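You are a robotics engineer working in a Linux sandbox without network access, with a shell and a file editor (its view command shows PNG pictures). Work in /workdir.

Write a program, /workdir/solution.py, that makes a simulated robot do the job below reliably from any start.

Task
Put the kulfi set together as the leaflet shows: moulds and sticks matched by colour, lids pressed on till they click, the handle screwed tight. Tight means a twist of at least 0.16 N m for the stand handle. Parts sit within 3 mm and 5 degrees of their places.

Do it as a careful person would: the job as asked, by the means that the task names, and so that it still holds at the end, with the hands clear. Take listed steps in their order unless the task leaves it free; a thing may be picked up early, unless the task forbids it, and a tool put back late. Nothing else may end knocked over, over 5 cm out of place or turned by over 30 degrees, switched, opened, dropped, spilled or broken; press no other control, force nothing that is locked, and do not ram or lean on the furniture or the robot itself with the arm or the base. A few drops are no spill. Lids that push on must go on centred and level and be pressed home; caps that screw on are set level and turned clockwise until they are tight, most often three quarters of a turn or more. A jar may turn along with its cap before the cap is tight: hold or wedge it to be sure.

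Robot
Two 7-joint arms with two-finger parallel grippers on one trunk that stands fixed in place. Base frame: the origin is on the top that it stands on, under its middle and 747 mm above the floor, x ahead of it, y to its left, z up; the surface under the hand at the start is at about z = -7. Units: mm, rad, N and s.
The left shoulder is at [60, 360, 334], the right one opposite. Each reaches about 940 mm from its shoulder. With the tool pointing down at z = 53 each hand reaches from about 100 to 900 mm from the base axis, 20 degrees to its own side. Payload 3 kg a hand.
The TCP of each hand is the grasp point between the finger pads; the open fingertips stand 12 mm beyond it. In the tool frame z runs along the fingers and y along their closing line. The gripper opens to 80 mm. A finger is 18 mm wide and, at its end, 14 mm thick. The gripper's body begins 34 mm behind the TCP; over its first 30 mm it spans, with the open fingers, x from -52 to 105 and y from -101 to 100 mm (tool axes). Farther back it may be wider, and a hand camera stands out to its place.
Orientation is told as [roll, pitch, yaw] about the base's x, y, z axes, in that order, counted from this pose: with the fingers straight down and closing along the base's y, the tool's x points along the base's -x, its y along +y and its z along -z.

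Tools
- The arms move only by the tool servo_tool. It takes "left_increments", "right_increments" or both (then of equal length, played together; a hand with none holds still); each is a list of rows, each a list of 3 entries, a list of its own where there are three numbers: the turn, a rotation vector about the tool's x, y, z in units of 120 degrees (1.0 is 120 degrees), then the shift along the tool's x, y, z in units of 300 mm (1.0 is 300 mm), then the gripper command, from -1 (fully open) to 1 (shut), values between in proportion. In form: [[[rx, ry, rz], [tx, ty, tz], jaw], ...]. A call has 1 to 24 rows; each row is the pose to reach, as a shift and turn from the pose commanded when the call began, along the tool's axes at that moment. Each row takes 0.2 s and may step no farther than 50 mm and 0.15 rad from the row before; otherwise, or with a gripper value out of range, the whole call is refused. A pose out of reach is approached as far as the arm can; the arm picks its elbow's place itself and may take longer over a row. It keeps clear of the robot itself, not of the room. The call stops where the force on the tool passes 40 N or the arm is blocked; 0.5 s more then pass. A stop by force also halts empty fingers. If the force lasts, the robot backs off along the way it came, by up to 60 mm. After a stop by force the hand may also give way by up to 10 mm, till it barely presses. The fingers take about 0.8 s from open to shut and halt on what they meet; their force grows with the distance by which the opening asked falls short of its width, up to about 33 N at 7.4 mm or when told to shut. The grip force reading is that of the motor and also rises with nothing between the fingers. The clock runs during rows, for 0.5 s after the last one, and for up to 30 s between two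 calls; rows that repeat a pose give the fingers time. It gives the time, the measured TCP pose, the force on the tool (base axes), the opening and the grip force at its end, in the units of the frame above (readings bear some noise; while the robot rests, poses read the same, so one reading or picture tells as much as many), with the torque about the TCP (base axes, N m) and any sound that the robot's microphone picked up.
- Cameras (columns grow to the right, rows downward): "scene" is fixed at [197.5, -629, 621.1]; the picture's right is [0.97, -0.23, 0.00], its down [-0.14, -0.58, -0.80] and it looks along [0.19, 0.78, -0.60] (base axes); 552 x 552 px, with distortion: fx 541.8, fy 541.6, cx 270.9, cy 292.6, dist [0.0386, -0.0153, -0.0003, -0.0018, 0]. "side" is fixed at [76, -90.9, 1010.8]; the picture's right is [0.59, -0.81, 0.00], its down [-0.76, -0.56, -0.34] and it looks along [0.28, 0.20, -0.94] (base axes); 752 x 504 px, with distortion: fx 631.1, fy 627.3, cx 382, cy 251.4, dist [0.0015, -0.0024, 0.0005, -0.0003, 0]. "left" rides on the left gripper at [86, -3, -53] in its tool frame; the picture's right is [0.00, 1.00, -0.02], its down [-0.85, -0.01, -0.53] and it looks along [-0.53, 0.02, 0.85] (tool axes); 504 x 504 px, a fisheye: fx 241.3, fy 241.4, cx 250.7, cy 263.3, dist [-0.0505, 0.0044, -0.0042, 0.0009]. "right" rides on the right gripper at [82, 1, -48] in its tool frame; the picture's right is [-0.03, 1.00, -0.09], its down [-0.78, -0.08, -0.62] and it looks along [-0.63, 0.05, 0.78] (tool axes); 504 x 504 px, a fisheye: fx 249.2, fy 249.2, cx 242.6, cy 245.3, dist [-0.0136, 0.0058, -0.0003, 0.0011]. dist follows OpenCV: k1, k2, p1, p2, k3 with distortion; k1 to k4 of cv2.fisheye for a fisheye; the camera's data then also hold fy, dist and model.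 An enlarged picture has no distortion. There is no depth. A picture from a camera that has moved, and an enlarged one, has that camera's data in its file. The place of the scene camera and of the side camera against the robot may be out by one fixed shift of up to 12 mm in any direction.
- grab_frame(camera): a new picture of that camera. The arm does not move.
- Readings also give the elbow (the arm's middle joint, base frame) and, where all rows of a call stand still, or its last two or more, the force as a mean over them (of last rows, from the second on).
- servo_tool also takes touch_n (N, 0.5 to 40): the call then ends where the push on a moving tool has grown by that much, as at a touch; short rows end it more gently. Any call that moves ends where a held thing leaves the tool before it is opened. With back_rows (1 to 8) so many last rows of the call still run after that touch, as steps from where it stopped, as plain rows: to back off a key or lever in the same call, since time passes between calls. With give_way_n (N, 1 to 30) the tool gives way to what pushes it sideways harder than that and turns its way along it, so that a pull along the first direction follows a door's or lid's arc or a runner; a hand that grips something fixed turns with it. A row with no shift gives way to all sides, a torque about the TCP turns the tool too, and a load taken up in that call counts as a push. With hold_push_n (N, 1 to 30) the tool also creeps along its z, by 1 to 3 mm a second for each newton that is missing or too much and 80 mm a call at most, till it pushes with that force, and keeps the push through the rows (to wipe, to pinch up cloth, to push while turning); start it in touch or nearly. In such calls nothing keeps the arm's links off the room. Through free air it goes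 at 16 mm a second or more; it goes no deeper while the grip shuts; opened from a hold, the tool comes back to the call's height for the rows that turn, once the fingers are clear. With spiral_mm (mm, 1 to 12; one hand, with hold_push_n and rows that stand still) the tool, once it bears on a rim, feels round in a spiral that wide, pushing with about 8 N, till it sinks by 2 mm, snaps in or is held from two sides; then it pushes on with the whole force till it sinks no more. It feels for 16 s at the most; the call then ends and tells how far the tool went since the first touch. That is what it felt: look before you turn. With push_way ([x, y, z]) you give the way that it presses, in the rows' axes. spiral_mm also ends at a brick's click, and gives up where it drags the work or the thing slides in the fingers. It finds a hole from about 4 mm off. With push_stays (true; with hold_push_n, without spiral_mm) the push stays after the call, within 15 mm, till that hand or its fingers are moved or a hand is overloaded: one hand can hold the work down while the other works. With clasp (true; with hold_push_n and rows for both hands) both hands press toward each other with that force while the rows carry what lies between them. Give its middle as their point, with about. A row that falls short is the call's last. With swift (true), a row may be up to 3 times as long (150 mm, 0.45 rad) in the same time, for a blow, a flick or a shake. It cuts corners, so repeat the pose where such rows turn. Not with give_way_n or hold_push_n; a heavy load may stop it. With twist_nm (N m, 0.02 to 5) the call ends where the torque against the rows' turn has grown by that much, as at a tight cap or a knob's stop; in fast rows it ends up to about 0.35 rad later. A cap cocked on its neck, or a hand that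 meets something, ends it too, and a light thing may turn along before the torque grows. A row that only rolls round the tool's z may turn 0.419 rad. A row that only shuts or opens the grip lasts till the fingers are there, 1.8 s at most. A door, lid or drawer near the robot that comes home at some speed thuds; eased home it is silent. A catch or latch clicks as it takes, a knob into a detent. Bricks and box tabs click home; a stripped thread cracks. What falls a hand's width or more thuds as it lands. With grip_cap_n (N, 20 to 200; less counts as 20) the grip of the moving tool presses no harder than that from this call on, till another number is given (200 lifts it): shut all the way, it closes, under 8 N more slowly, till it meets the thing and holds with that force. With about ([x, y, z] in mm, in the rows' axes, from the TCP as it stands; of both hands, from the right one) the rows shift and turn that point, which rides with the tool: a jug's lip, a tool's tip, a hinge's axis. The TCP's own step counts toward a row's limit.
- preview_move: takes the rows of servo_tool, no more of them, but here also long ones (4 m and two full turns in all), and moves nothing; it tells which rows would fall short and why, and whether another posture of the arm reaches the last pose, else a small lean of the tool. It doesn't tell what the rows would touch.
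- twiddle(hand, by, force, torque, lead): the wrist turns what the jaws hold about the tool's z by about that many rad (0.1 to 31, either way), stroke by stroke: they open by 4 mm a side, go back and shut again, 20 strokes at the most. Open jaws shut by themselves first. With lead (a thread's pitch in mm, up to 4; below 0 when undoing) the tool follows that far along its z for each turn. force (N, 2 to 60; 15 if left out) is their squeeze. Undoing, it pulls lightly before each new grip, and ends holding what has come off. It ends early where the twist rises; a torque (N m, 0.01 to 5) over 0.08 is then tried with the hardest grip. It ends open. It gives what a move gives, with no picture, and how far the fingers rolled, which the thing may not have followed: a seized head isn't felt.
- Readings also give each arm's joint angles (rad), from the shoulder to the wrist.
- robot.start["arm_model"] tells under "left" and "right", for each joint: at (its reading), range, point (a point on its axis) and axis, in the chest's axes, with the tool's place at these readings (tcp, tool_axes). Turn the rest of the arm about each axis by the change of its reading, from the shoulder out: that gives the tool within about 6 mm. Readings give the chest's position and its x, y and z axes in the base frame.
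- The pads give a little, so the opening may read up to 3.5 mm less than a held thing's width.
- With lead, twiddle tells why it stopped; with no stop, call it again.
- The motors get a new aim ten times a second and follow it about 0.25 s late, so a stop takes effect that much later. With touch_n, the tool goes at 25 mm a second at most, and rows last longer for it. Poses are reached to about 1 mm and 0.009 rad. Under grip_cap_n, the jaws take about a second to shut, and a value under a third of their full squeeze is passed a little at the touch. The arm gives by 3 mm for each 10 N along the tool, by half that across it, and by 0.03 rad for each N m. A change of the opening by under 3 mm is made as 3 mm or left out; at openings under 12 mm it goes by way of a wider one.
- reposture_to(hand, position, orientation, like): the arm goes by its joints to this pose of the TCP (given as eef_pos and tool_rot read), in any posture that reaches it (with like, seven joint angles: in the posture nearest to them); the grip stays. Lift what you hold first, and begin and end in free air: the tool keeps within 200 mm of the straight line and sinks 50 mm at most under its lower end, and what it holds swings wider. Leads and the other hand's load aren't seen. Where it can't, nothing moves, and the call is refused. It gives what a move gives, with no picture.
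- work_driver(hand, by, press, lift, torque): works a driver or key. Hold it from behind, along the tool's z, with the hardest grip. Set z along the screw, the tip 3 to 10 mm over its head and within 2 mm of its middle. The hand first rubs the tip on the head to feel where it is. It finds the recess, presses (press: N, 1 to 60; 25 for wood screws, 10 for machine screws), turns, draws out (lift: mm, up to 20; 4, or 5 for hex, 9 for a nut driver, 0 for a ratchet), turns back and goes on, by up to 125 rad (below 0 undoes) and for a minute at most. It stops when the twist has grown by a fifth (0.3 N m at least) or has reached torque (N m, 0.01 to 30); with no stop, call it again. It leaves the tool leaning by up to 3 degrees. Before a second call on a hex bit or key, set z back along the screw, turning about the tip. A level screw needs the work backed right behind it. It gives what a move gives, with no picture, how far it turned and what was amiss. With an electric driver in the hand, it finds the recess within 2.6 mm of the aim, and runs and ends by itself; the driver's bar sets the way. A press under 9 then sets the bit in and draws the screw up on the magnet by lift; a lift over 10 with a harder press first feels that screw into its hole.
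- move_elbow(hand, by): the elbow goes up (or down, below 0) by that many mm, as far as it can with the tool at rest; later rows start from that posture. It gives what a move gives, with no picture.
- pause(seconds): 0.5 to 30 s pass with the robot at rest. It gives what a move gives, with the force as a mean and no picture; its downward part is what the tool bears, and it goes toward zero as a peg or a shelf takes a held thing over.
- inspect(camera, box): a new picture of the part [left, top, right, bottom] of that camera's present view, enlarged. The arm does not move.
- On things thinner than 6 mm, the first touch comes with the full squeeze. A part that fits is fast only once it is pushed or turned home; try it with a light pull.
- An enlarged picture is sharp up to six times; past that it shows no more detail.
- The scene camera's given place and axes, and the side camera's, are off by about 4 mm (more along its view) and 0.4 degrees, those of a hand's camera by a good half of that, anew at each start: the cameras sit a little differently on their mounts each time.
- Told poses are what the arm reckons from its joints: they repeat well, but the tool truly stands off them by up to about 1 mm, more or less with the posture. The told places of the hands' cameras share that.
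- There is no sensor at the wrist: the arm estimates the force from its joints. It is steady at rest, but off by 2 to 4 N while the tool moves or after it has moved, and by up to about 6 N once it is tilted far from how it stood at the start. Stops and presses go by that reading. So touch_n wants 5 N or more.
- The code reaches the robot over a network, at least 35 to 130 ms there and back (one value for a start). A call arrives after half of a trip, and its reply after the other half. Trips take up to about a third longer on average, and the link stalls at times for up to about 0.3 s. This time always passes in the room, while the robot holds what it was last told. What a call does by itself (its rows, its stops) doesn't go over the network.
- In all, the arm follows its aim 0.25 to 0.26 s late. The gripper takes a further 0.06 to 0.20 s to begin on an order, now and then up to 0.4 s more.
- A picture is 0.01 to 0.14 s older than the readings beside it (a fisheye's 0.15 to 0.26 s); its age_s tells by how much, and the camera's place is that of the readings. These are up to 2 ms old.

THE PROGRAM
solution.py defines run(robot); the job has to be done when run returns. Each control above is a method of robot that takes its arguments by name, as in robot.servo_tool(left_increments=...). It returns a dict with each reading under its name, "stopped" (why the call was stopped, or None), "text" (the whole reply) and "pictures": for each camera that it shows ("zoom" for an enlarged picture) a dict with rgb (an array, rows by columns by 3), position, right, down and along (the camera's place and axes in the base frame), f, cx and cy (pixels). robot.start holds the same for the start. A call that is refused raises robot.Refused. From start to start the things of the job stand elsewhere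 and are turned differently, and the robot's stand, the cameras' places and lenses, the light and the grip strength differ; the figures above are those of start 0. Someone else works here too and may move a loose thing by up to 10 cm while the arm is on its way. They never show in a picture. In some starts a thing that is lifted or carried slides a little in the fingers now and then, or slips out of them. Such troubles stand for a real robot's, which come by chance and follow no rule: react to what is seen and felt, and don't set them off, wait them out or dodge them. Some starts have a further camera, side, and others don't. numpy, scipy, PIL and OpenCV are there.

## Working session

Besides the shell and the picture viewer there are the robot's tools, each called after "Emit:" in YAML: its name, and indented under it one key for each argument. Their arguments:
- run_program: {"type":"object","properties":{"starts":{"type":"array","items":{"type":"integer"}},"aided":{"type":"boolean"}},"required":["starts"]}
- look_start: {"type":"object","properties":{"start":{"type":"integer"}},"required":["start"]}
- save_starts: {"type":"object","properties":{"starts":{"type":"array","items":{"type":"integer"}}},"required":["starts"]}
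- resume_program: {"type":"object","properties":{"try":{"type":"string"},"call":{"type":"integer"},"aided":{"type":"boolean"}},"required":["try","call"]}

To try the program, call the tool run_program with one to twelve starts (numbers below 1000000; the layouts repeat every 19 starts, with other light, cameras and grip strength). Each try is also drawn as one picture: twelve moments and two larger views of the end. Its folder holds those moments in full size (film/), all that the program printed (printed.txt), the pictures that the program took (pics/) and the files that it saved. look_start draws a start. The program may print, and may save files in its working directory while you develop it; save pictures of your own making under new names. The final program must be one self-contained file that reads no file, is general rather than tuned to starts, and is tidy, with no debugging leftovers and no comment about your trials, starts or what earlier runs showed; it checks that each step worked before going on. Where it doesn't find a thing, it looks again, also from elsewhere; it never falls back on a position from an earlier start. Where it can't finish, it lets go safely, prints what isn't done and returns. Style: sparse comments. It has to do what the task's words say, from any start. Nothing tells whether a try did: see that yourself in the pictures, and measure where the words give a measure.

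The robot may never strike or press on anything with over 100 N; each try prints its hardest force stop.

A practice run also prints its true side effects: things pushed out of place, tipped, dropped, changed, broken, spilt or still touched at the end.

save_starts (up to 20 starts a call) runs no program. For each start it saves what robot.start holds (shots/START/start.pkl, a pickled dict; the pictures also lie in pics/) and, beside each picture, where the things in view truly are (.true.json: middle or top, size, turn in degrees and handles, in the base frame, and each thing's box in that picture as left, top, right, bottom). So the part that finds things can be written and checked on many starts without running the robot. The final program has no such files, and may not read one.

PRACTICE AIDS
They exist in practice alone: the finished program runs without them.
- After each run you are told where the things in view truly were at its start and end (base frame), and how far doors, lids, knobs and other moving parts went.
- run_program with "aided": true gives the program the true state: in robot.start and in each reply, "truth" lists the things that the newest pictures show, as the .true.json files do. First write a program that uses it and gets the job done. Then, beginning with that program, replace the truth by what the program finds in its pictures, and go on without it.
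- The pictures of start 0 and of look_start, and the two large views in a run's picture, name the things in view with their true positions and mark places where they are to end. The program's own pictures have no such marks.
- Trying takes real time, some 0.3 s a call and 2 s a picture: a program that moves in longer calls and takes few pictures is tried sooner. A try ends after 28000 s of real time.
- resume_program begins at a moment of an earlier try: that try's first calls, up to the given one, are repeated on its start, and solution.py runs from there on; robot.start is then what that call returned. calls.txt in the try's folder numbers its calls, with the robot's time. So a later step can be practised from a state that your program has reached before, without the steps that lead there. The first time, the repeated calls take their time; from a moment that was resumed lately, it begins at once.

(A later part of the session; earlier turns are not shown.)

Emit:
run_program:
  starts: [1010,1011,1012,1013,1014,1015,1016,1017,1018,1019]
  aided: false

```text
start 1010: the program ran to its end; ended at 1419 s after 879 calls; force stops 0; side effects: none; picture: runs/036_start1010/film.png
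truly, at the start (base frame, mm): kulfi stand middle [322.0, 139.0, 33.0], turned -73.0 degrees; yellow kulfi mould middle [290.0, 348.0, 36.0], turned -11.0 degrees; yellow kulfi stick middle [444.0, -68.0, 51.0], turned -90.0 degrees; green kulfi mould middle [366.0, 334.0, 36.0], turned 129.0 degrees; green kulfi stick middle [442.0, -151.0, 51.0], turned -90.0 degrees; pink kulfi mould middle [401.0, 451.0, 36.0], turned -125.0 degrees; pink kulfi stick middle [443.0, -28.0, 51.0], turned -90.0 degrees; yellow kulfi mould middle [344.0, 528.0, 36.0], turned -57.0 degrees; yellow kulfi stick middle [443.0, -191.0, 51.0], turned -90.0 degrees; green kulfi mould middle [331.0, 396.0, 36.0], turned 33.0 degrees; green kulfi stick middle [444.0, -234.0, 51.0], turned -90.0 degrees; pink kulfi mould middle [408.0, 524.0, 36.0], turned 121.0 degrees; pink kulfi stick middle [443.0, -108.0, 51.0], turned -90.0 degrees; stand handle middle [477.0, 383.0, 41.0], turned 0.0 degrees; mould lid middle [346.0, -111.0, 4.0], turned -14.0 degrees; mould lid middle [274.0, -25.0, 4.0], turned -118.0 degrees
truly, at the end (base frame, mm): kulfi stand middle [325.0, 141.0, 33.0], turned -75.0 degrees; yellow kulfi mould middle [309.0, 200.0, 40.0], turned 18.0 degrees; yellow kulfi stick middle [341.0, 84.0, 70.0], turned -75.0 degrees; green kulfi mould middle [266.0, 156.0, 40.0], turned 54.0 degrees; green kulfi stick middle [383.0, 126.0, 70.0], turned -83.0 degrees; pink kulfi mould middle [283.0, 99.0, 40.0], turned 153.0 degrees; pink kulfi stick middle [367.0, 184.0, 70.0], turned -68.0 degrees; yellow kulfi mould middle [341.0, 84.0, 40.0], turned -126.0 degrees; yellow kulfi stick middle [309.0, 200.0, 70.0], turned -60.0 degrees; green kulfi mould middle [384.0, 126.0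, 40.0], turned 77.0 degrees; green kulfi stick middle [267.0, 157.0, 70.0], turned 30.0 degrees; pink kulfi mould middle [367.0, 185.0, 40.0], turned 91.0 degrees; pink kulfi stick middle [284.0, 99.0, 70.0], turned -146.0 degrees; stand handle middle [325.0, 141.0, 108.0], turned -111.0 degrees; mould lid middle [367.0, 185.0, 80.0], turned 31.0 degrees; mould lid middle [341.0, 84.0, 80.0], turned -103.0 degrees
The kulfi set is assembled.

start 1011: the program ran to its end; ended at 4482 s after 2236 calls; force stops 30, the hardest at 79 N; side effects: kulfi stick5 is still touched; picture: runs/036_start1011/film.png
truly, at the start (base frame, mm): kulfi stand middle [344.0, 177.0, 33.0], turned -78.0 degrees; yellow kulfi mould middle [350.0, 485.0, 36.0], turned -142.0 degrees; yellow kulfi stick middle [427.0, -8.0, 53.0], turned -85.0 degrees; green kulfi mould middle [299.0, 455.0, 36.0], turned 88.0 degrees; green kulfi stick middle [435.0, -94.0, 53.0], turned -85.0 degrees; pink kulfi mould middle [402.0, 546.0, 36.0], turned -86.0 degrees; pink kulfi stick middle [423.0, 34.0, 53.0], turned -85.0 degrees; yellow kulfi mould middle [352.0, 385.0, 36.0], turned -94.0 degrees; yellow kulfi stick middle [440.0, -137.0, 53.0], turned -85.0 degrees; green kulfi mould middle [295.0, 380.0, 36.0], turned 94.0 degrees; green kulfi stick middle [444.0, -180.0, 53.0], turned -85.0 degrees; pink kulfi mould middle [303.0, 543.0, 36.0], turned 140.0 degrees; pink kulfi stick middle [431.0, -51.0, 53.0], turned -85.0 degrees; stand handle middle [461.0, 432.0, 41.0], turned 49.0 degrees; mould lid middle [334.0, -58.0, 4.0], turned -169.0 degrees; mould lid middle [246.0, -3.0, 4.0], turned 179.0 degrees
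truly, at the end (base frame, mm): kulfi stand middle [344.0, 177.0, 33.0], turned -80.0 degrees; yellow kulfi mould middle [355.0, 116.0, 40.0], turned 173.0 degrees; yellow kulfi stick middle [333.0, 239.0, 72.0], turned -8.0 degrees; green kulfi mould middle [403.0, 157.0, 40.0], turned -25.0 degrees; green kulfi stick middle [403.0, 157.0, 72.0], turned -85.0 degrees; pink kulfi mould middle [391.0, 218.0, 40.0], turned -117.0 degrees; pink kulfi stick middle [391.0, 219.0, 72.0], turned -75.0 degrees; yellow kulfi mould middle [333.0, 239.0, 40.0], turned -130.0 degrees; yellow kulfi stick middle [355.0, 117.0, 72.0], turned -145.0 degrees; green kulfi mould middle [285.0, 198.0, 40.0], turned 13.0 degrees; green kulfi stick middle [285.0, 198.0, 72.0], turned 78.0 degrees; pink kulfi mould middle [296.0, 137.0, 40.0], turned -47.0 degrees; pink kulfi stick middle [366.0, 647.0, 266.0], turned -45.0 degrees; stand handle middle [344.0, 177.0, 111.0], turned 97.0 degrees; mould lid middle [391.0, 218.0, 82.0], turned -142.0 degrees; mould lid middle [333.0, 239.0, 82.0], turned -176.0 degrees
d not get there (stopped in row 7 (left hand): the force on the tool passed its limit at 72 N (the readings are from after the stop); the commanded pose is now the measured one).
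Looking again: the left arm did not get there (stopped in row 7 (left hand): the force on the tool passed its limit at 53 N (the readings are from after the stop); the commanded pose is now the measured one).
Looking again: the left arm did not get there (stopped in row 7 (left hand): the force on the tool passed its limit at 50 N (the readings are from after the stop); the commanded pose is now the measured one).
Looking again: the left arm did not get there (stopped in row 7 (left hand): the force on the tool passed its limit at 70 N (the readings are from after the stop); the commanded pose is now the measured one).
Looking again: the left arm did not get there (stopped in row 7 (left hand): the force on the tool passed its limit at 76 N (the readings are from after the stop); the commanded pose is now the measured one).
Looking again: the left arm did not get there (stopped in row 7 (left hand): the force on the tool passed its limit at 78 N (the readings are from after the stop); the commanded pose is now the measured one).
Looking again: the left arm did not get there (stopped in row 7 (left hand): the force on the tool passed its limit at 64 N (the readings are from after the stop); the commanded pose is now the measured one).
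Looking again: the left arm did not get there (stopped in row 7 (left hand): the force on the tool passed its limit at 76 N (the readings are from after the stop); the commanded pose is now the measured one).
Looking again: the left arm did not get there (stopped in row 7 (left hand): the force on the tool passed its limit at 56 N (the readings are from after the stop); the commanded pose is now the measured one).
Looking again: the left arm did not get there (stopped in row 7 (left hand): the force on the tool passed its limit at 51 N (the readings are from after the stop); the commanded pose is now the measured one).
While leaving: the left arm did not get there (stopped in row 7 (left hand): the force on the tool passed its limit at 64 N (the readings are from after the stop); the commanded pose is now the measured one).
While leaving: the left arm did not get there (stopped in row 6 (left hand): the force on the tool passed its limit at 51 N (the readings are from after the stop); the commanded pose is now the measured one).
Not done: pink stick.

start 1012: the program ran to its end; ended at 2631 s after 1660 calls; force stops 2, the hardest at 41 N; side effects: none; picture: runs/036_start1012/film.png
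truly, at the start (base frame, mm): kulfi stand middle [344.0, 122.0, 41.0], turned -79.0 degrees; yellow kulfi mould middle [200.0, 494.0, 44.0], turned -131.0 degrees; yellow kulfi stick middle [437.0, -87.0, 59.0], turned -91.0 degrees; green kulfi mould middle [333.0, 401.0, 44.0], turned 39.0 degrees; green kulfi stick middle [439.0, -171.0, 59.0], turned -91.0 degrees; pink kulfi mould middle [236.0, 395.0, 44.0], turned -34.0 degrees; pink kulfi stick middle [438.0, -46.0, 59.0], turned -91.0 degrees; yellow kulfi mould middle [317.0, 308.0, 44.0], turned 80.0 degrees; yellow kulfi stick middle [436.0, -212.0, 59.0], turned -91.0 degrees; green kulfi mould middle [289.0, 470.0, 44.0], turned -45.0 degrees; green kulfi stick middle [436.0, -255.0, 59.0], turned -91.0 degrees; pink kulfi mould middle [226.0, 287.0, 44.0], turned 78.0 degrees; pink kulfi stick middle [438.0, -128.0, 59.0], turned -91.0 degrees; stand handle middle [394.0, 371.0, 49.0], turned -118.0 degrees; mould lid middle [361.0, -163.0, 12.0], turned 86.0 degrees; mould lid middle [263.0, -40.0, 12.0], turned -12.0 degrees
truly, at the end (base frame, mm): kulfi stand middle [295.0, 155.0, 41.0], turned -80.0 degrees; yellow kulfi mould middle [284.0, 214.0, 48.0], turned -104.0 degrees; yellow kulfi stick middle [437.0, -87.0, 59.0], turned -91.0 degrees; green kulfi mould middle [352.0, 133.0, 48.0], turned 54.0 degrees; green kulfi stick middle [439.0, -171.0, 59.0], turned -91.0 degrees; pink kulfi mould middle [342.0, 193.0, 48.0], turned 3.0 degrees; pink kulfi stick middle [438.0, -46.0, 59.0], turned -91.0 degrees; yellow kulfi mould middle [305.0, 95.0, 48.0], turned 58.0 degrees; yellow kulfi stick middle [436.0, -212.0, 59.0], turned -91.0 degrees; green kulfi mould middle [238.0,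 175.0, 48.0], turned 165.0 degrees; green kulfi stick middle [437.0, -255.0, 59.0], turned -91.0 degrees; pink kulfi mould middle [247.0, 115.0, 48.0], turned -56.0 degrees; pink kulfi stick middle [438.0, -128.0, 59.0], turned -91.0 degrees; stand handle middle [295.0, 155.0, 116.0], turned 118.0 degrees; mould lid middle [352.0, 133.0, 88.0], turned 49.0 degrees; mould lid middle [284.0, 214.0, 88.0], turned 3.0 degrees
Looking again: the stand's rings can't be made out.
Looking again: the white lid slipped out of the fingers.
Looking again: the white lid is not where it was.
Looking again: the left arm did not get there (out of reach).
Looking again: the right arm did not get there (out of reach).
Looking again: the hand met something above the white lid.
Looking again: the stand is nowhere to be seen.
Looking again: the stand is nowhere to be seen.
Looking again: the stand is nowhere to be seen.
Looking again: the stand is nowhere to be seen.
Looking again: the stand is nowhere to be seen.
Not done: white lid, pink stick, yellow stick, green stick, pink stick, yellow stick, green stick.

start 1013: the program ran to its end; ended at 1782 s after 1058 calls; force stops 0; side effects: none; picture: runs/036_start1013/film.png
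truly, at the start (base frame, mm): kulfi stand middle [358.0, -22.0, 37.0], turned -97.0 degrees; yellow kulfi mould middle [274.0, -391.0, 40.0], turned 89.0 degrees; yellow kulfi stick middle [463.0, 355.0, 58.0], turned -86.0 degrees; green kulfi mould middle [342.0, -410.0, 40.0], turned 87.0 degrees; green kulfi stick middle [470.0, 262.0, 58.0], turned -86.0 degrees; pink kulfi mould middle [297.0, -217.0, 40.0], turned 127.0 degrees; pink kulfi stick middle [460.0, 402.0, 58.0], turned -86.0 degrees; yellow kulfi mould middle [362.0, -193.0, 40.0], turned -107.0 degrees; yellow kulfi stick middle [473.0, 215.0, 58.0], turned -86.0 degrees; green kulfi mould middle [258.0, -327.0, 40.0], turned -10.0 degrees; green kulfi stick middle [476.0, 168.0, 58.0], turned -86.0 degrees; pink kulfi mould middle [331.0, -278.0, 40.0], turned -117.0 degrees; pink kulfi stick middle [467.0, 309.0, 58.0], turned -86.0 degrees; stand handle middle [455.0, -342.0, 45.0], turned -118.0 degrees; mould lid middle [377.0, 276.0, 4.0], turned -3.0 degrees; mould lid middle [249.0, 353.0, 4.0], turned -169.0 degrees
truly, at the end (base frame, mm): kulfi stand middle [358.0, -22.0, 37.0], turned -97.0 degrees; yellow kulfi mould middle [350.0, -89.0, 44.0], turned 105.0 degrees; yellow kulfi stick middle [368.0, 45.0, 79.0], turned -137.0 degrees; green kulfi mould middle [413.0, -63.0, 44.0], turned 109.0 degrees; green kulfi stick middle [305.0, 19.0, 79.0], turned 97.0 degrees; pink kulfi mould middle [296.0, -48.0, 44.0], turned 172.0 degrees; pink kulfi stick middle [296.0, -48.0, 79.0], turned 97.0 degrees; yellow kulfi mould middle [367.0, 46.0, 44.0], turned -92.0 degrees; yellow kulfi stick middle [351.0, -89.0, 79.0], turned -112.0 degrees; green kulfi mould middle [304.0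, 19.0, 44.0], turned -60.0 degrees; green kulfi stick middle [414.0, -63.0, 79.0], turned -112.0 degrees; pink kulfi mould middle [421.0, 5.0, 44.0], turned 151.0 degrees; pink kulfi stick middle [421.0, 5.0, 79.0], turned -52.0 degrees; stand handle middle [358.0, -22.0, 121.0], turned 128.0 degrees; mould lid middle [413.0, -63.0, 90.0], turned -56.0 degrees; mould lid middle [304.0, 19.0, 90.0], turned 131.0 degrees
Looking again: the green mould is not where it was.
The kulfi set is assembled.

start 1014: the program ran to its end; ended at 1568 s after 910 calls; force stops 0; side effects: none; picture: runs/036_start1014/film.png
truly, at the start (base frame, mm): kulfi stand middle [386.0, 187.0, 43.0], turned -101.0 degrees; yellow kulfi mould middle [391.0, 540.0, 46.0], turned 178.0 degrees; yellow kulfi stick middle [455.0, -30.0, 63.0], turned -92.0 degrees; green kulfi mould middle [373.0, 349.0, 46.0], turned 119.0 degrees; green kulfi stick middle [450.0, -121.0, 63.0], turned -92.0 degrees; pink kulfi mould middle [417.0, 451.0, 46.0], turned -107.0 degrees; pink kulfi stick middle [456.0, 15.0, 63.0], turned -92.0 degrees; yellow kulfi mould middle [293.0, 344.0, 46.0], turned -110.0 degrees; yellow kulfi stick middle [449.0, -166.0, 63.0], turned -92.0 degrees; green kulfi mould middle [309.0, 412.0, 46.0], turned -69.0 degrees; green kulfi stick middle [447.0, -213.0, 63.0], turned -92.0 degrees; pink kulfi mould middle [317.0, 552.0, 46.0], turned -89.0 degrees; pink kulfi stick middle [453.0, -74.0, 63.0], turned -92.0 degrees; stand handle middle [460.0, 393.0, 51.0], turned -85.0 degrees; mould lid middle [390.0, -85.0, 11.0], turned -65.0 degrees; mould lid middle [252.0, 4.0, 11.0], turned -39.0 degrees
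truly, at the end (base frame, mm): kulfi stand middle [386.0, 187.0, 43.0], turned -101.0 degrees; yellow kulfi mould middle [373.0, 122.0, 50.0], turned 88.0 degrees; yellow kulfi stick middle [373.0, 123.0, 84.0], turned -117.0 degrees; green kulfi mould middle [337.0, 231.0, 50.0], turned -11.0 degrees; green kulfi stick middle [436.0, 144.0, 84.0], turned -57.0 degrees; pink kulfi mould middle [449.0, 208.0, 50.0], turned -145.0 degrees; pink kulfi stick middle [323.0, 165.0, 84.0], turned -75.0 degrees; yellow kulfi mould middle [399.0, 252.0, 50.0], turned 23.0 degrees; yellow kulfi stick middle [400.0, 251.0, 84.0], turned -82.0 degrees; green kulfi mould middle [436.0, 144.0, 50.0], turned -143.0 degrees; green kulfi stick middle [337.0, 232.0, 84.0], turned -16.0 degrees; pink kulfi mould middle [324.0, 166.0, 50.0], turned 97.0 degrees; pink kulfi stick middle [449.0, 208.0, 84.0], turned -52.0 degrees; stand handle middle [386.0, 187.0, 125.0], turned -152.0 degrees; mould lid middle [337.0, 231.0, 94.0], turned 55.0 degrees; mould lid middle [449.0, 208.0, 94.0], turned -50.0 degrees
Looking again: the yellow stick slipped out of the fingers.
The kulfi set is assembled.

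start 1015: the program ran to its end; ended at 1414 s after 849 calls; force stops 0; side effects: none; picture: runs/036_start1015/film.png
truly, at the start (base frame, mm): kulfi stand middle [338.0, 164.0, 43.0], turned -103.0 degrees; yellow kulfi mould middle [372.0, 440.0, 46.0], turned -113.0 degrees; yellow kulfi stick middle [458.0, -45.0, 63.0], turned -89.0 degrees; green kulfi mould middle [304.0, 569.0, 46.0], turned 165.0 degrees; green kulfi stick middle [456.0, -135.0, 63.0], turned -89.0 degrees; pink kulfi mould middle [430.0, 520.0, 46.0], turned -21.0 degrees; pink kulfi stick middle [456.0, 0.0, 63.0], turned -89.0 degrees; yellow kulfi mould middle [305.0, 467.0, 46.0], turned 15.0 degrees; yellow kulfi stick middle [459.0, -181.0, 63.0], turned -89.0 degrees; green kulfi mould middle [360.0, 351.0, 46.0], turned 44.0 degrees; green kulfi stick middle [460.0, -227.0, 63.0], turned -89.0 degrees; pink kulfi mould middle [264.0, 362.0, 46.0], turned 76.0 degrees; pink kulfi stick middle [457.0, -88.0, 63.0], turned -89.0 degrees; stand handle middle [456.0, 379.0, 51.0], turned 148.0 degrees; mould lid middle [360.0, -95.0, 11.0], turned 160.0 degrees; mould lid middle [250.0, -32.0, 11.0], turned -68.0 degrees
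truly, at the end (base frame, mm): kulfi stand middle [338.0, 165.0, 43.0], turned -104.0 degrees; yellow kulfi mould middle [321.0, 101.0, 50.0], turned 173.0 degrees; yellow kulfi stick middle [353.0, 229.0, 84.0], turned -95.0 degrees; green kulfi mould middle [385.0, 118.0, 50.0], turned 73.0 degrees; green kulfi stick middle [384.0, 118.0, 84.0], turned -54.0 degrees; pink kulfi mould middle [401.0, 182.0, 50.0], turned -74.0 degrees; pink kulfi stick middle [401.0, 183.0, 84.0], turned -60.0 degrees; yellow kulfi mould middle [354.0, 229.0, 50.0], turned 67.0 degrees; yellow kulfi stick middle [322.0, 101.0, 84.0], turned 116.0 degrees; green kulfi mould middle [289.0, 210.0, 50.0], turned -17.0 degrees; green kulfi stick middle [289.0, 210.0, 84.0], turned -30.0 degrees; pink kulfi mould middle [274.0, 147.0, 50.0], turned -14.0 degrees; pink kulfi stick middle [275.0, 147.0, 84.0], turned 37.0 degrees; stand handle middle [338.0, 165.0, 125.0], turned 102.0 degrees; mould lid middle [289.0, 210.0, 94.0], turned -133.0 degrees; mould lid middle [354.0, 229.0, 94.0], turned -83.0 degrees
The kulfi set is assembled.

start 1016: the program ran to its end; ended at 1370 s after 812 calls; force stops 0; side effects: none; picture: runs/036_start1016/film.png
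truly, at the start (base frame, mm): kulfi stand middle [363.0, 182.0, 43.0], turned -85.0 degrees; yellow kulfi mould middle [400.0, 576.0, 46.0], turned 39.0 degrees; yellow kulfi stick middle [443.0, -37.0, 63.0], turned -88.0 degrees; green kulfi mould middle [272.0, 498.0, 46.0], turned -31.0 degrees; green kulfi stick middle [449.0, -127.0, 63.0], turned -88.0 degrees; pink kulfi mould middle [303.0, 571.0, 46.0], turned -135.0 degrees; pink kulfi stick middle [442.0, 7.0, 63.0], turned -88.0 degrees; yellow kulfi mould middle [284.0, 383.0, 46.0], turned 90.0 degrees; yellow kulfi stick middle [448.0, -171.0, 63.0], turned -88.0 degrees; green kulfi mould middle [373.0, 458.0, 46.0], turned 114.0 degrees; green kulfi stick middle [452.0, -217.0, 63.0], turned -88.0 degrees; pink kulfi mould middle [367.0, 389.0, 46.0], turned -138.0 degrees; pink kulfi stick middle [446.0, -80.0, 63.0], turned -88.0 degrees; stand handle middle [471.0, 406.0, 51.0], turned -96.0 degrees; mould lid middle [350.0, -121.0, 12.0], turned -9.0 degrees; mould lid middle [243.0, -5.0, 12.0], turned 104.0 degrees
truly, at the end (base frame, mm): kulfi stand middle [363.0, 183.0, 43.0], turned -86.0 degrees; yellow kulfi mould middle [368.0, 117.0, 50.0], turned -118.0 degrees; yellow kulfi stick middle [359.0, 248.0, 84.0], turned -70.0 degrees; green kulfi mould middle [305.0, 212.0, 50.0], turned 172.0 degrees; green kulfi stick middle [305.0, 212.0, 84.0], turned -8.0 degrees; pink kulfi mould middle [417.0, 220.0, 50.0], turned 180.0 degrees; pink kulfi stick middle [416.0, 220.0, 84.0], turned -128.0 degrees; yellow kulfi mould middle [359.0, 248.0, 50.0], turned 104.0 degrees; yellow kulfi stick middle [367.0, 117.0, 84.0], turned -85.0 degrees; green kulfi mould middle [421.0,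 154.0, 50.0], turned 4.0 degrees; green kulfi stick middle [421.0, 154.0, 84.0], turned -92.0 degrees; pink kulfi mould middle [308.0, 146.0, 50.0], turned 79.0 degrees; pink kulfi stick middle [309.0, 147.0, 84.0], turned 60.0 degrees; stand handle middle [363.0, 183.0, 124.0], turned -47.0 degrees; mould lid middle [305.0, 212.0, 94.0], turned 82.0 degrees; mould lid middle [359.0, 248.0, 94.0], turned 103.0 degrees
The kulfi set is assembled.

start 1017: the program ran to its end; ended at 1652 s after 1000 calls; force stops 0; side effects: none; picture: runs/036_start1017/film.png
truly, at the start (base frame, mm): kulfi stand middle [319.0, 206.0, 39.0], turned -100.0 degrees; yellow kulfi mould middle [242.0, 394.0, 42.0], turned -56.0 degrees; yellow kulfi stick middle [426.0, -14.0, 58.0], turned -85.0 degrees; green kulfi mould middle [281.0, 563.0, 42.0], turned 32.0 degrees; green kulfi stick middle [433.0, -101.0, 58.0], turned -85.0 degrees; pink kulfi mould middle [343.0, 478.0, 42.0], turned 112.0 degrees; pink kulfi stick middle [423.0, 29.0, 58.0], turned -85.0 degrees; yellow kulfi mould middle [324.0, 409.0, 42.0], turned -16.0 degrees; yellow kulfi stick middle [437.0, -147.0, 58.0], turned -85.0 degrees; green kulfi mould middle [253.0, 496.0, 42.0], turned 70.0 degrees; green kulfi stick middle [440.0, -189.0, 58.0], turned -85.0 degrees; pink kulfi mould middle [370.0, 553.0, 42.0], turned -77.0 degrees; pink kulfi stick middle [429.0, -58.0, 58.0], turned -85.0 degrees; stand handle middle [447.0, 425.0, 47.0], turned -111.0 degrees; mould lid middle [305.0, -78.0, 8.0], turned 40.0 degrees; mould lid middle [223.0, -5.0, 8.0], turned 139.0 degrees
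truly, at the end (base frame, mm): kulfi stand middle [319.0, 206.0, 39.0], turned -100.0 degrees; yellow kulfi mould middle [309.0, 142.0, 46.0], turned -125.0 degrees; yellow kulfi stick middle [330.0, 268.0, 78.0], turned -90.0 degrees; green kulfi mould middle [368.0, 165.0, 46.0], turned -95.0 degrees; green kulfi stick middle [369.0, 164.0, 78.0], turned -41.0 degrees; pink kulfi mould middle [380.0, 228.0, 46.0], turned 67.0 degrees; pink kulfi stick middle [380.0, 228.0, 78.0], turned -92.0 degrees; yellow kulfi mould middle [330.0, 268.0, 46.0], turned 60.0 degrees; yellow kulfi stick middle [309.0, 143.0, 78.0], turned 111.0 degrees; green kulfi mould middle [270.0, 246.0, 46.0], turned 98.0 degrees; green kulfi stick middle [270.0, 246.0, 78.0], turned -34.0 degrees; pink kulfi mould middle [259.0, 183.0, 46.0], turned 140.0 degrees; pink kulfi stick middle [259.0, 183.0, 78.0], turned 42.0 degrees; stand handle middle [319.0, 206.0, 118.0], turned 92.0 degrees; mould lid middle [330.0, 268.0, 88.0], turned 38.0 degrees; mould lid middle [380.0, 228.0, 88.0], turned 125.0 degrees
Looking again: the blue handle slipped out of the fingers.
Looking again: the right arm did not get there (out of reach).
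The kulfi set is assembled.

start 1018: the program ran to its end; ended at 1582 s after 979 calls; force stops 1, the hardest at 40 N; side effects: none; picture: runs/036_start1018/film.png
truly, at the start (base frame, mm): kulfi stand middle [353.0, 92.0, 41.0], turned -71.0 degrees; yellow kulfi mould middle [311.0, 350.0, 44.0], turned 109.0 degrees; yellow kulfi stick middle [436.0, -124.0, 61.0], turned -93.0 degrees; green kulfi mould middle [338.0, 292.0, 44.0], turned -8.0 degrees; green kulfi stick middle [432.0, -216.0, 61.0], turned -93.0 degrees; pink kulfi mould middle [251.0, 297.0, 44.0], turned -101.0 degrees; pink kulfi stick middle [438.0, -79.0, 61.0], turned -93.0 degrees; yellow kulfi mould middle [226.0, 379.0, 44.0], turned -25.0 degrees; yellow kulfi stick middle [430.0, -262.0, 61.0], turned -93.0 degrees; green kulfi mould middle [378.0, 443.0, 44.0], turned -98.0 degrees; green kulfi stick middle [428.0, -308.0, 61.0], turned -93.0 degrees; pink kulfi mould middle [255.0, 487.0, 44.0], turned 119.0 degrees; pink kulfi stick middle [434.0, -170.0, 61.0], turned -93.0 degrees; stand handle middle [458.0, 304.0, 49.0], turned -171.0 degrees; mould lid middle [356.0, -162.0, 9.0], turned -167.0 degrees; mould lid middle [234.0, -90.0, 9.0], turned 134.0 degrees
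truly, at the end (base frame, mm): kulfi stand middle [353.0, 93.0, 41.0], turned -71.0 degrees; yellow kulfi mould middle [332.0, 156.0, 48.0], turned 166.0 degrees; yellow kulfi stick middle [375.0, 30.0, 82.0], turned -80.0 degrees; green kulfi mould middle [288.0, 106.0, 48.0], turned 142.0 degrees; green kulfi stick middle [418.0, 80.0, 82.0], turned -112.0 degrees; pink kulfi mould middle [398.0, 144.0, 48.0], turned 8.0 degrees; pink kulfi stick middle [397.0, 144.0, 82.0], turned -118.0 degrees; yellow kulfi mould middle [375.0, 31.0, 48.0], turned -77.0 degrees; yellow kulfi stick middle [332.0, 156.0, 82.0], turned -68.0 degrees; green kulfi mould middle [419.0, 80.0, 48.0], turned -82.0 degrees; green kulfi stick middle [289.0, 107.0, 82.0], turned 99.0 degrees; pink kulfi mould middle [310.0, 43.0, 48.0], turned 8.0 degrees; pink kulfi stick middle [311.0, 43.0, 82.0], turned -142.0 degrees; stand handle middle [353.0, 93.0, 123.0], turned -47.0 degrees; mould lid middle [332.0, 156.0, 93.0], turned -101.0 degrees; mould lid middle [419.0, 80.0, 93.0], turned 162.0 degrees
Looking again: the white lid is not where it was.
The kulfi set is assembled.

start 1019: the program ran to its end; ended at 1527 s after 960 calls; force stops 0; side effects: none; picture: runs/036_start1019/film.png
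truly, at the start (base frame, mm): kulfi stand middle [386.0, 130.0, 34.0], turned -89.0 degrees; yellow kulfi mould middle [371.0, -29.0, 37.0], turned 92.0 degrees; yellow kulfi stick middle [539.0, 465.0, 52.0], turned -100.0 degrees; green kulfi mould middle [368.0, -218.0, 37.0], turned 99.0 degrees; green kulfi stick middle [525.0, 385.0, 52.0], turned -100.0 degrees; pink kulfi mould middle [276.0, -210.0, 37.0], turned 48.0 degrees; pink kulfi stick middle [546.0, 506.0, 52.0], turned -100.0 degrees; yellow kulfi mould middle [289.0, -37.0, 37.0], turned -145.0 degrees; yellow kulfi stick middle [519.0, 344.0, 52.0], turned -100.0 degrees; green kulfi mould middle [345.0, -136.0, 37.0], turned -163.0 degrees; green kulfi stick middle [512.0, 304.0, 52.0], turned -100.0 degrees; pink kulfi mould middle [283.0, -136.0, 37.0], turned -43.0 degrees; pink kulfi stick middle [533.0, 424.0, 52.0], turned -100.0 degrees; stand handle middle [432.0, -182.0, 42.0], turned -148.0 degrees; mould lid middle [439.0, 401.0, 5.0], turned -38.0 degrees; mould lid middle [377.0, 519.0, 5.0], turned -109.0 degrees
truly, at the end (base frame, mm): kulfi stand middle [387.0, 129.0, 34.0], turned -91.0 degrees; yellow kulfi mould middle [387.0, 189.0, 40.0], turned 99.0 degrees; yellow kulfi stick middle [386.0, 70.0, 70.0], turned -90.0 degrees; green kulfi mould middle [438.0, 99.0, 40.0], turned -35.0 degrees; green kulfi stick middle [438.0, 99.0, 70.0], turned -82.0 degrees; pink kulfi mould middle [334.0, 100.0, 40.0], turned 175.0 degrees; pink kulfi stick middle [438.0, 158.0, 70.0], turned -135.0 degrees; yellow kulfi mould middle [386.0, 70.0, 40.0], turned -128.0 degrees; yellow kulfi stick middle [387.0, 189.0, 70.0], turned 7.0 degrees; green kulfi mould middle [336.0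, 160.0, 40.0], turned -118.0 degrees; green kulfi stick middle [337.0, 160.0, 70.0], turned 77.0 degrees; pink kulfi mould middle [438.0, 158.0, 40.0], turned -85.0 degrees; pink kulfi stick middle [334.0, 100.0, 70.0], turned -154.0 degrees; stand handle middle [387.0, 129.0, 107.0], turned -164.0 degrees; mould lid middle [386.0, 70.0, 80.0], turned -112.0 degrees; mould lid middle [334.0, 100.0, 80.0], turned 92.0 degrees
Looking again: the green mould is not where it was.
The kulfi set is assembled.
```

```bash
cd /workdir && ls && ls runs | tail -15 && cp -r dev dev_bak11 2>/dev/null; wc -l dev/*.py
```

```text
dev
dev_bak10
dev_bak5
dev_bak6
dev_bak7
dev_bak8
dev_bak9
dev_v1
final_v1.py
final_v2.py
my
pics
runs
shots
solution.py
start0
035_start180
035_start181
035_start182
035_start183
035_start187
036_start1010
036_start1011
036_start1012
036_start1013
036_start1014
036_start1015
036_start1016
036_start1017
036_start1018
036_start1019
   281 dev/a_geom.py
   495 dev/b_vision.py
   227 dev/c_arm.py
  2026 dev/clean.py
   287 dev/d_plan.py
   736 dev/e_job.py
    12 dev/ed.py
     9 dev/ex.py
    22 dev/hs0.py
    17 dev/hs1.py
    26 dev/hs2.py
    16 dev/hs3.py
    10 dev/hs4.py
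     9 dev/hs5.py
    17 dev/hs6.py
    11 dev/hs7.py
    25 dev/kin.py
    51 dev/lib0.py
    44 dev/mc.py
    12 dev/mcv.py
    24 dev/mcw.py
    14 dev/mem.py
    19 dev/mo.py
    15 dev/oa.py
    13 dev/ov.py
    44 dev/rec.py
    25 dev/rect.py
    12 dev/rs.py
    37 dev/shape.py
    17 dev/sheet.py
    13 dev/sl.py
    36 dev/sq.py
    10 dev/sq2.py
    30 dev/st.py
    12 dev/sv.py
    31 dev/t1.py
     7 dev/t10.py
    14 dev/t11.py
    14 dev/t12.py
    12 dev/t13.py
     6 dev/t14.py
    10 dev/t15.py
    10 dev/t2.py
    31 dev/t3.py
    24 dev/t4.py
    15 dev/t5.py
    12 dev/t6.py
    20 dev/t7.py
    47 dev/t8.py
    20 dev/t9.py
    13 dev/tr.py
    16 dev/tw.py
    12 dev/tw2.py
    16 dev/wall.py
    29 dev/why.py
   127 dev/z_debug.py
  5140 total
```

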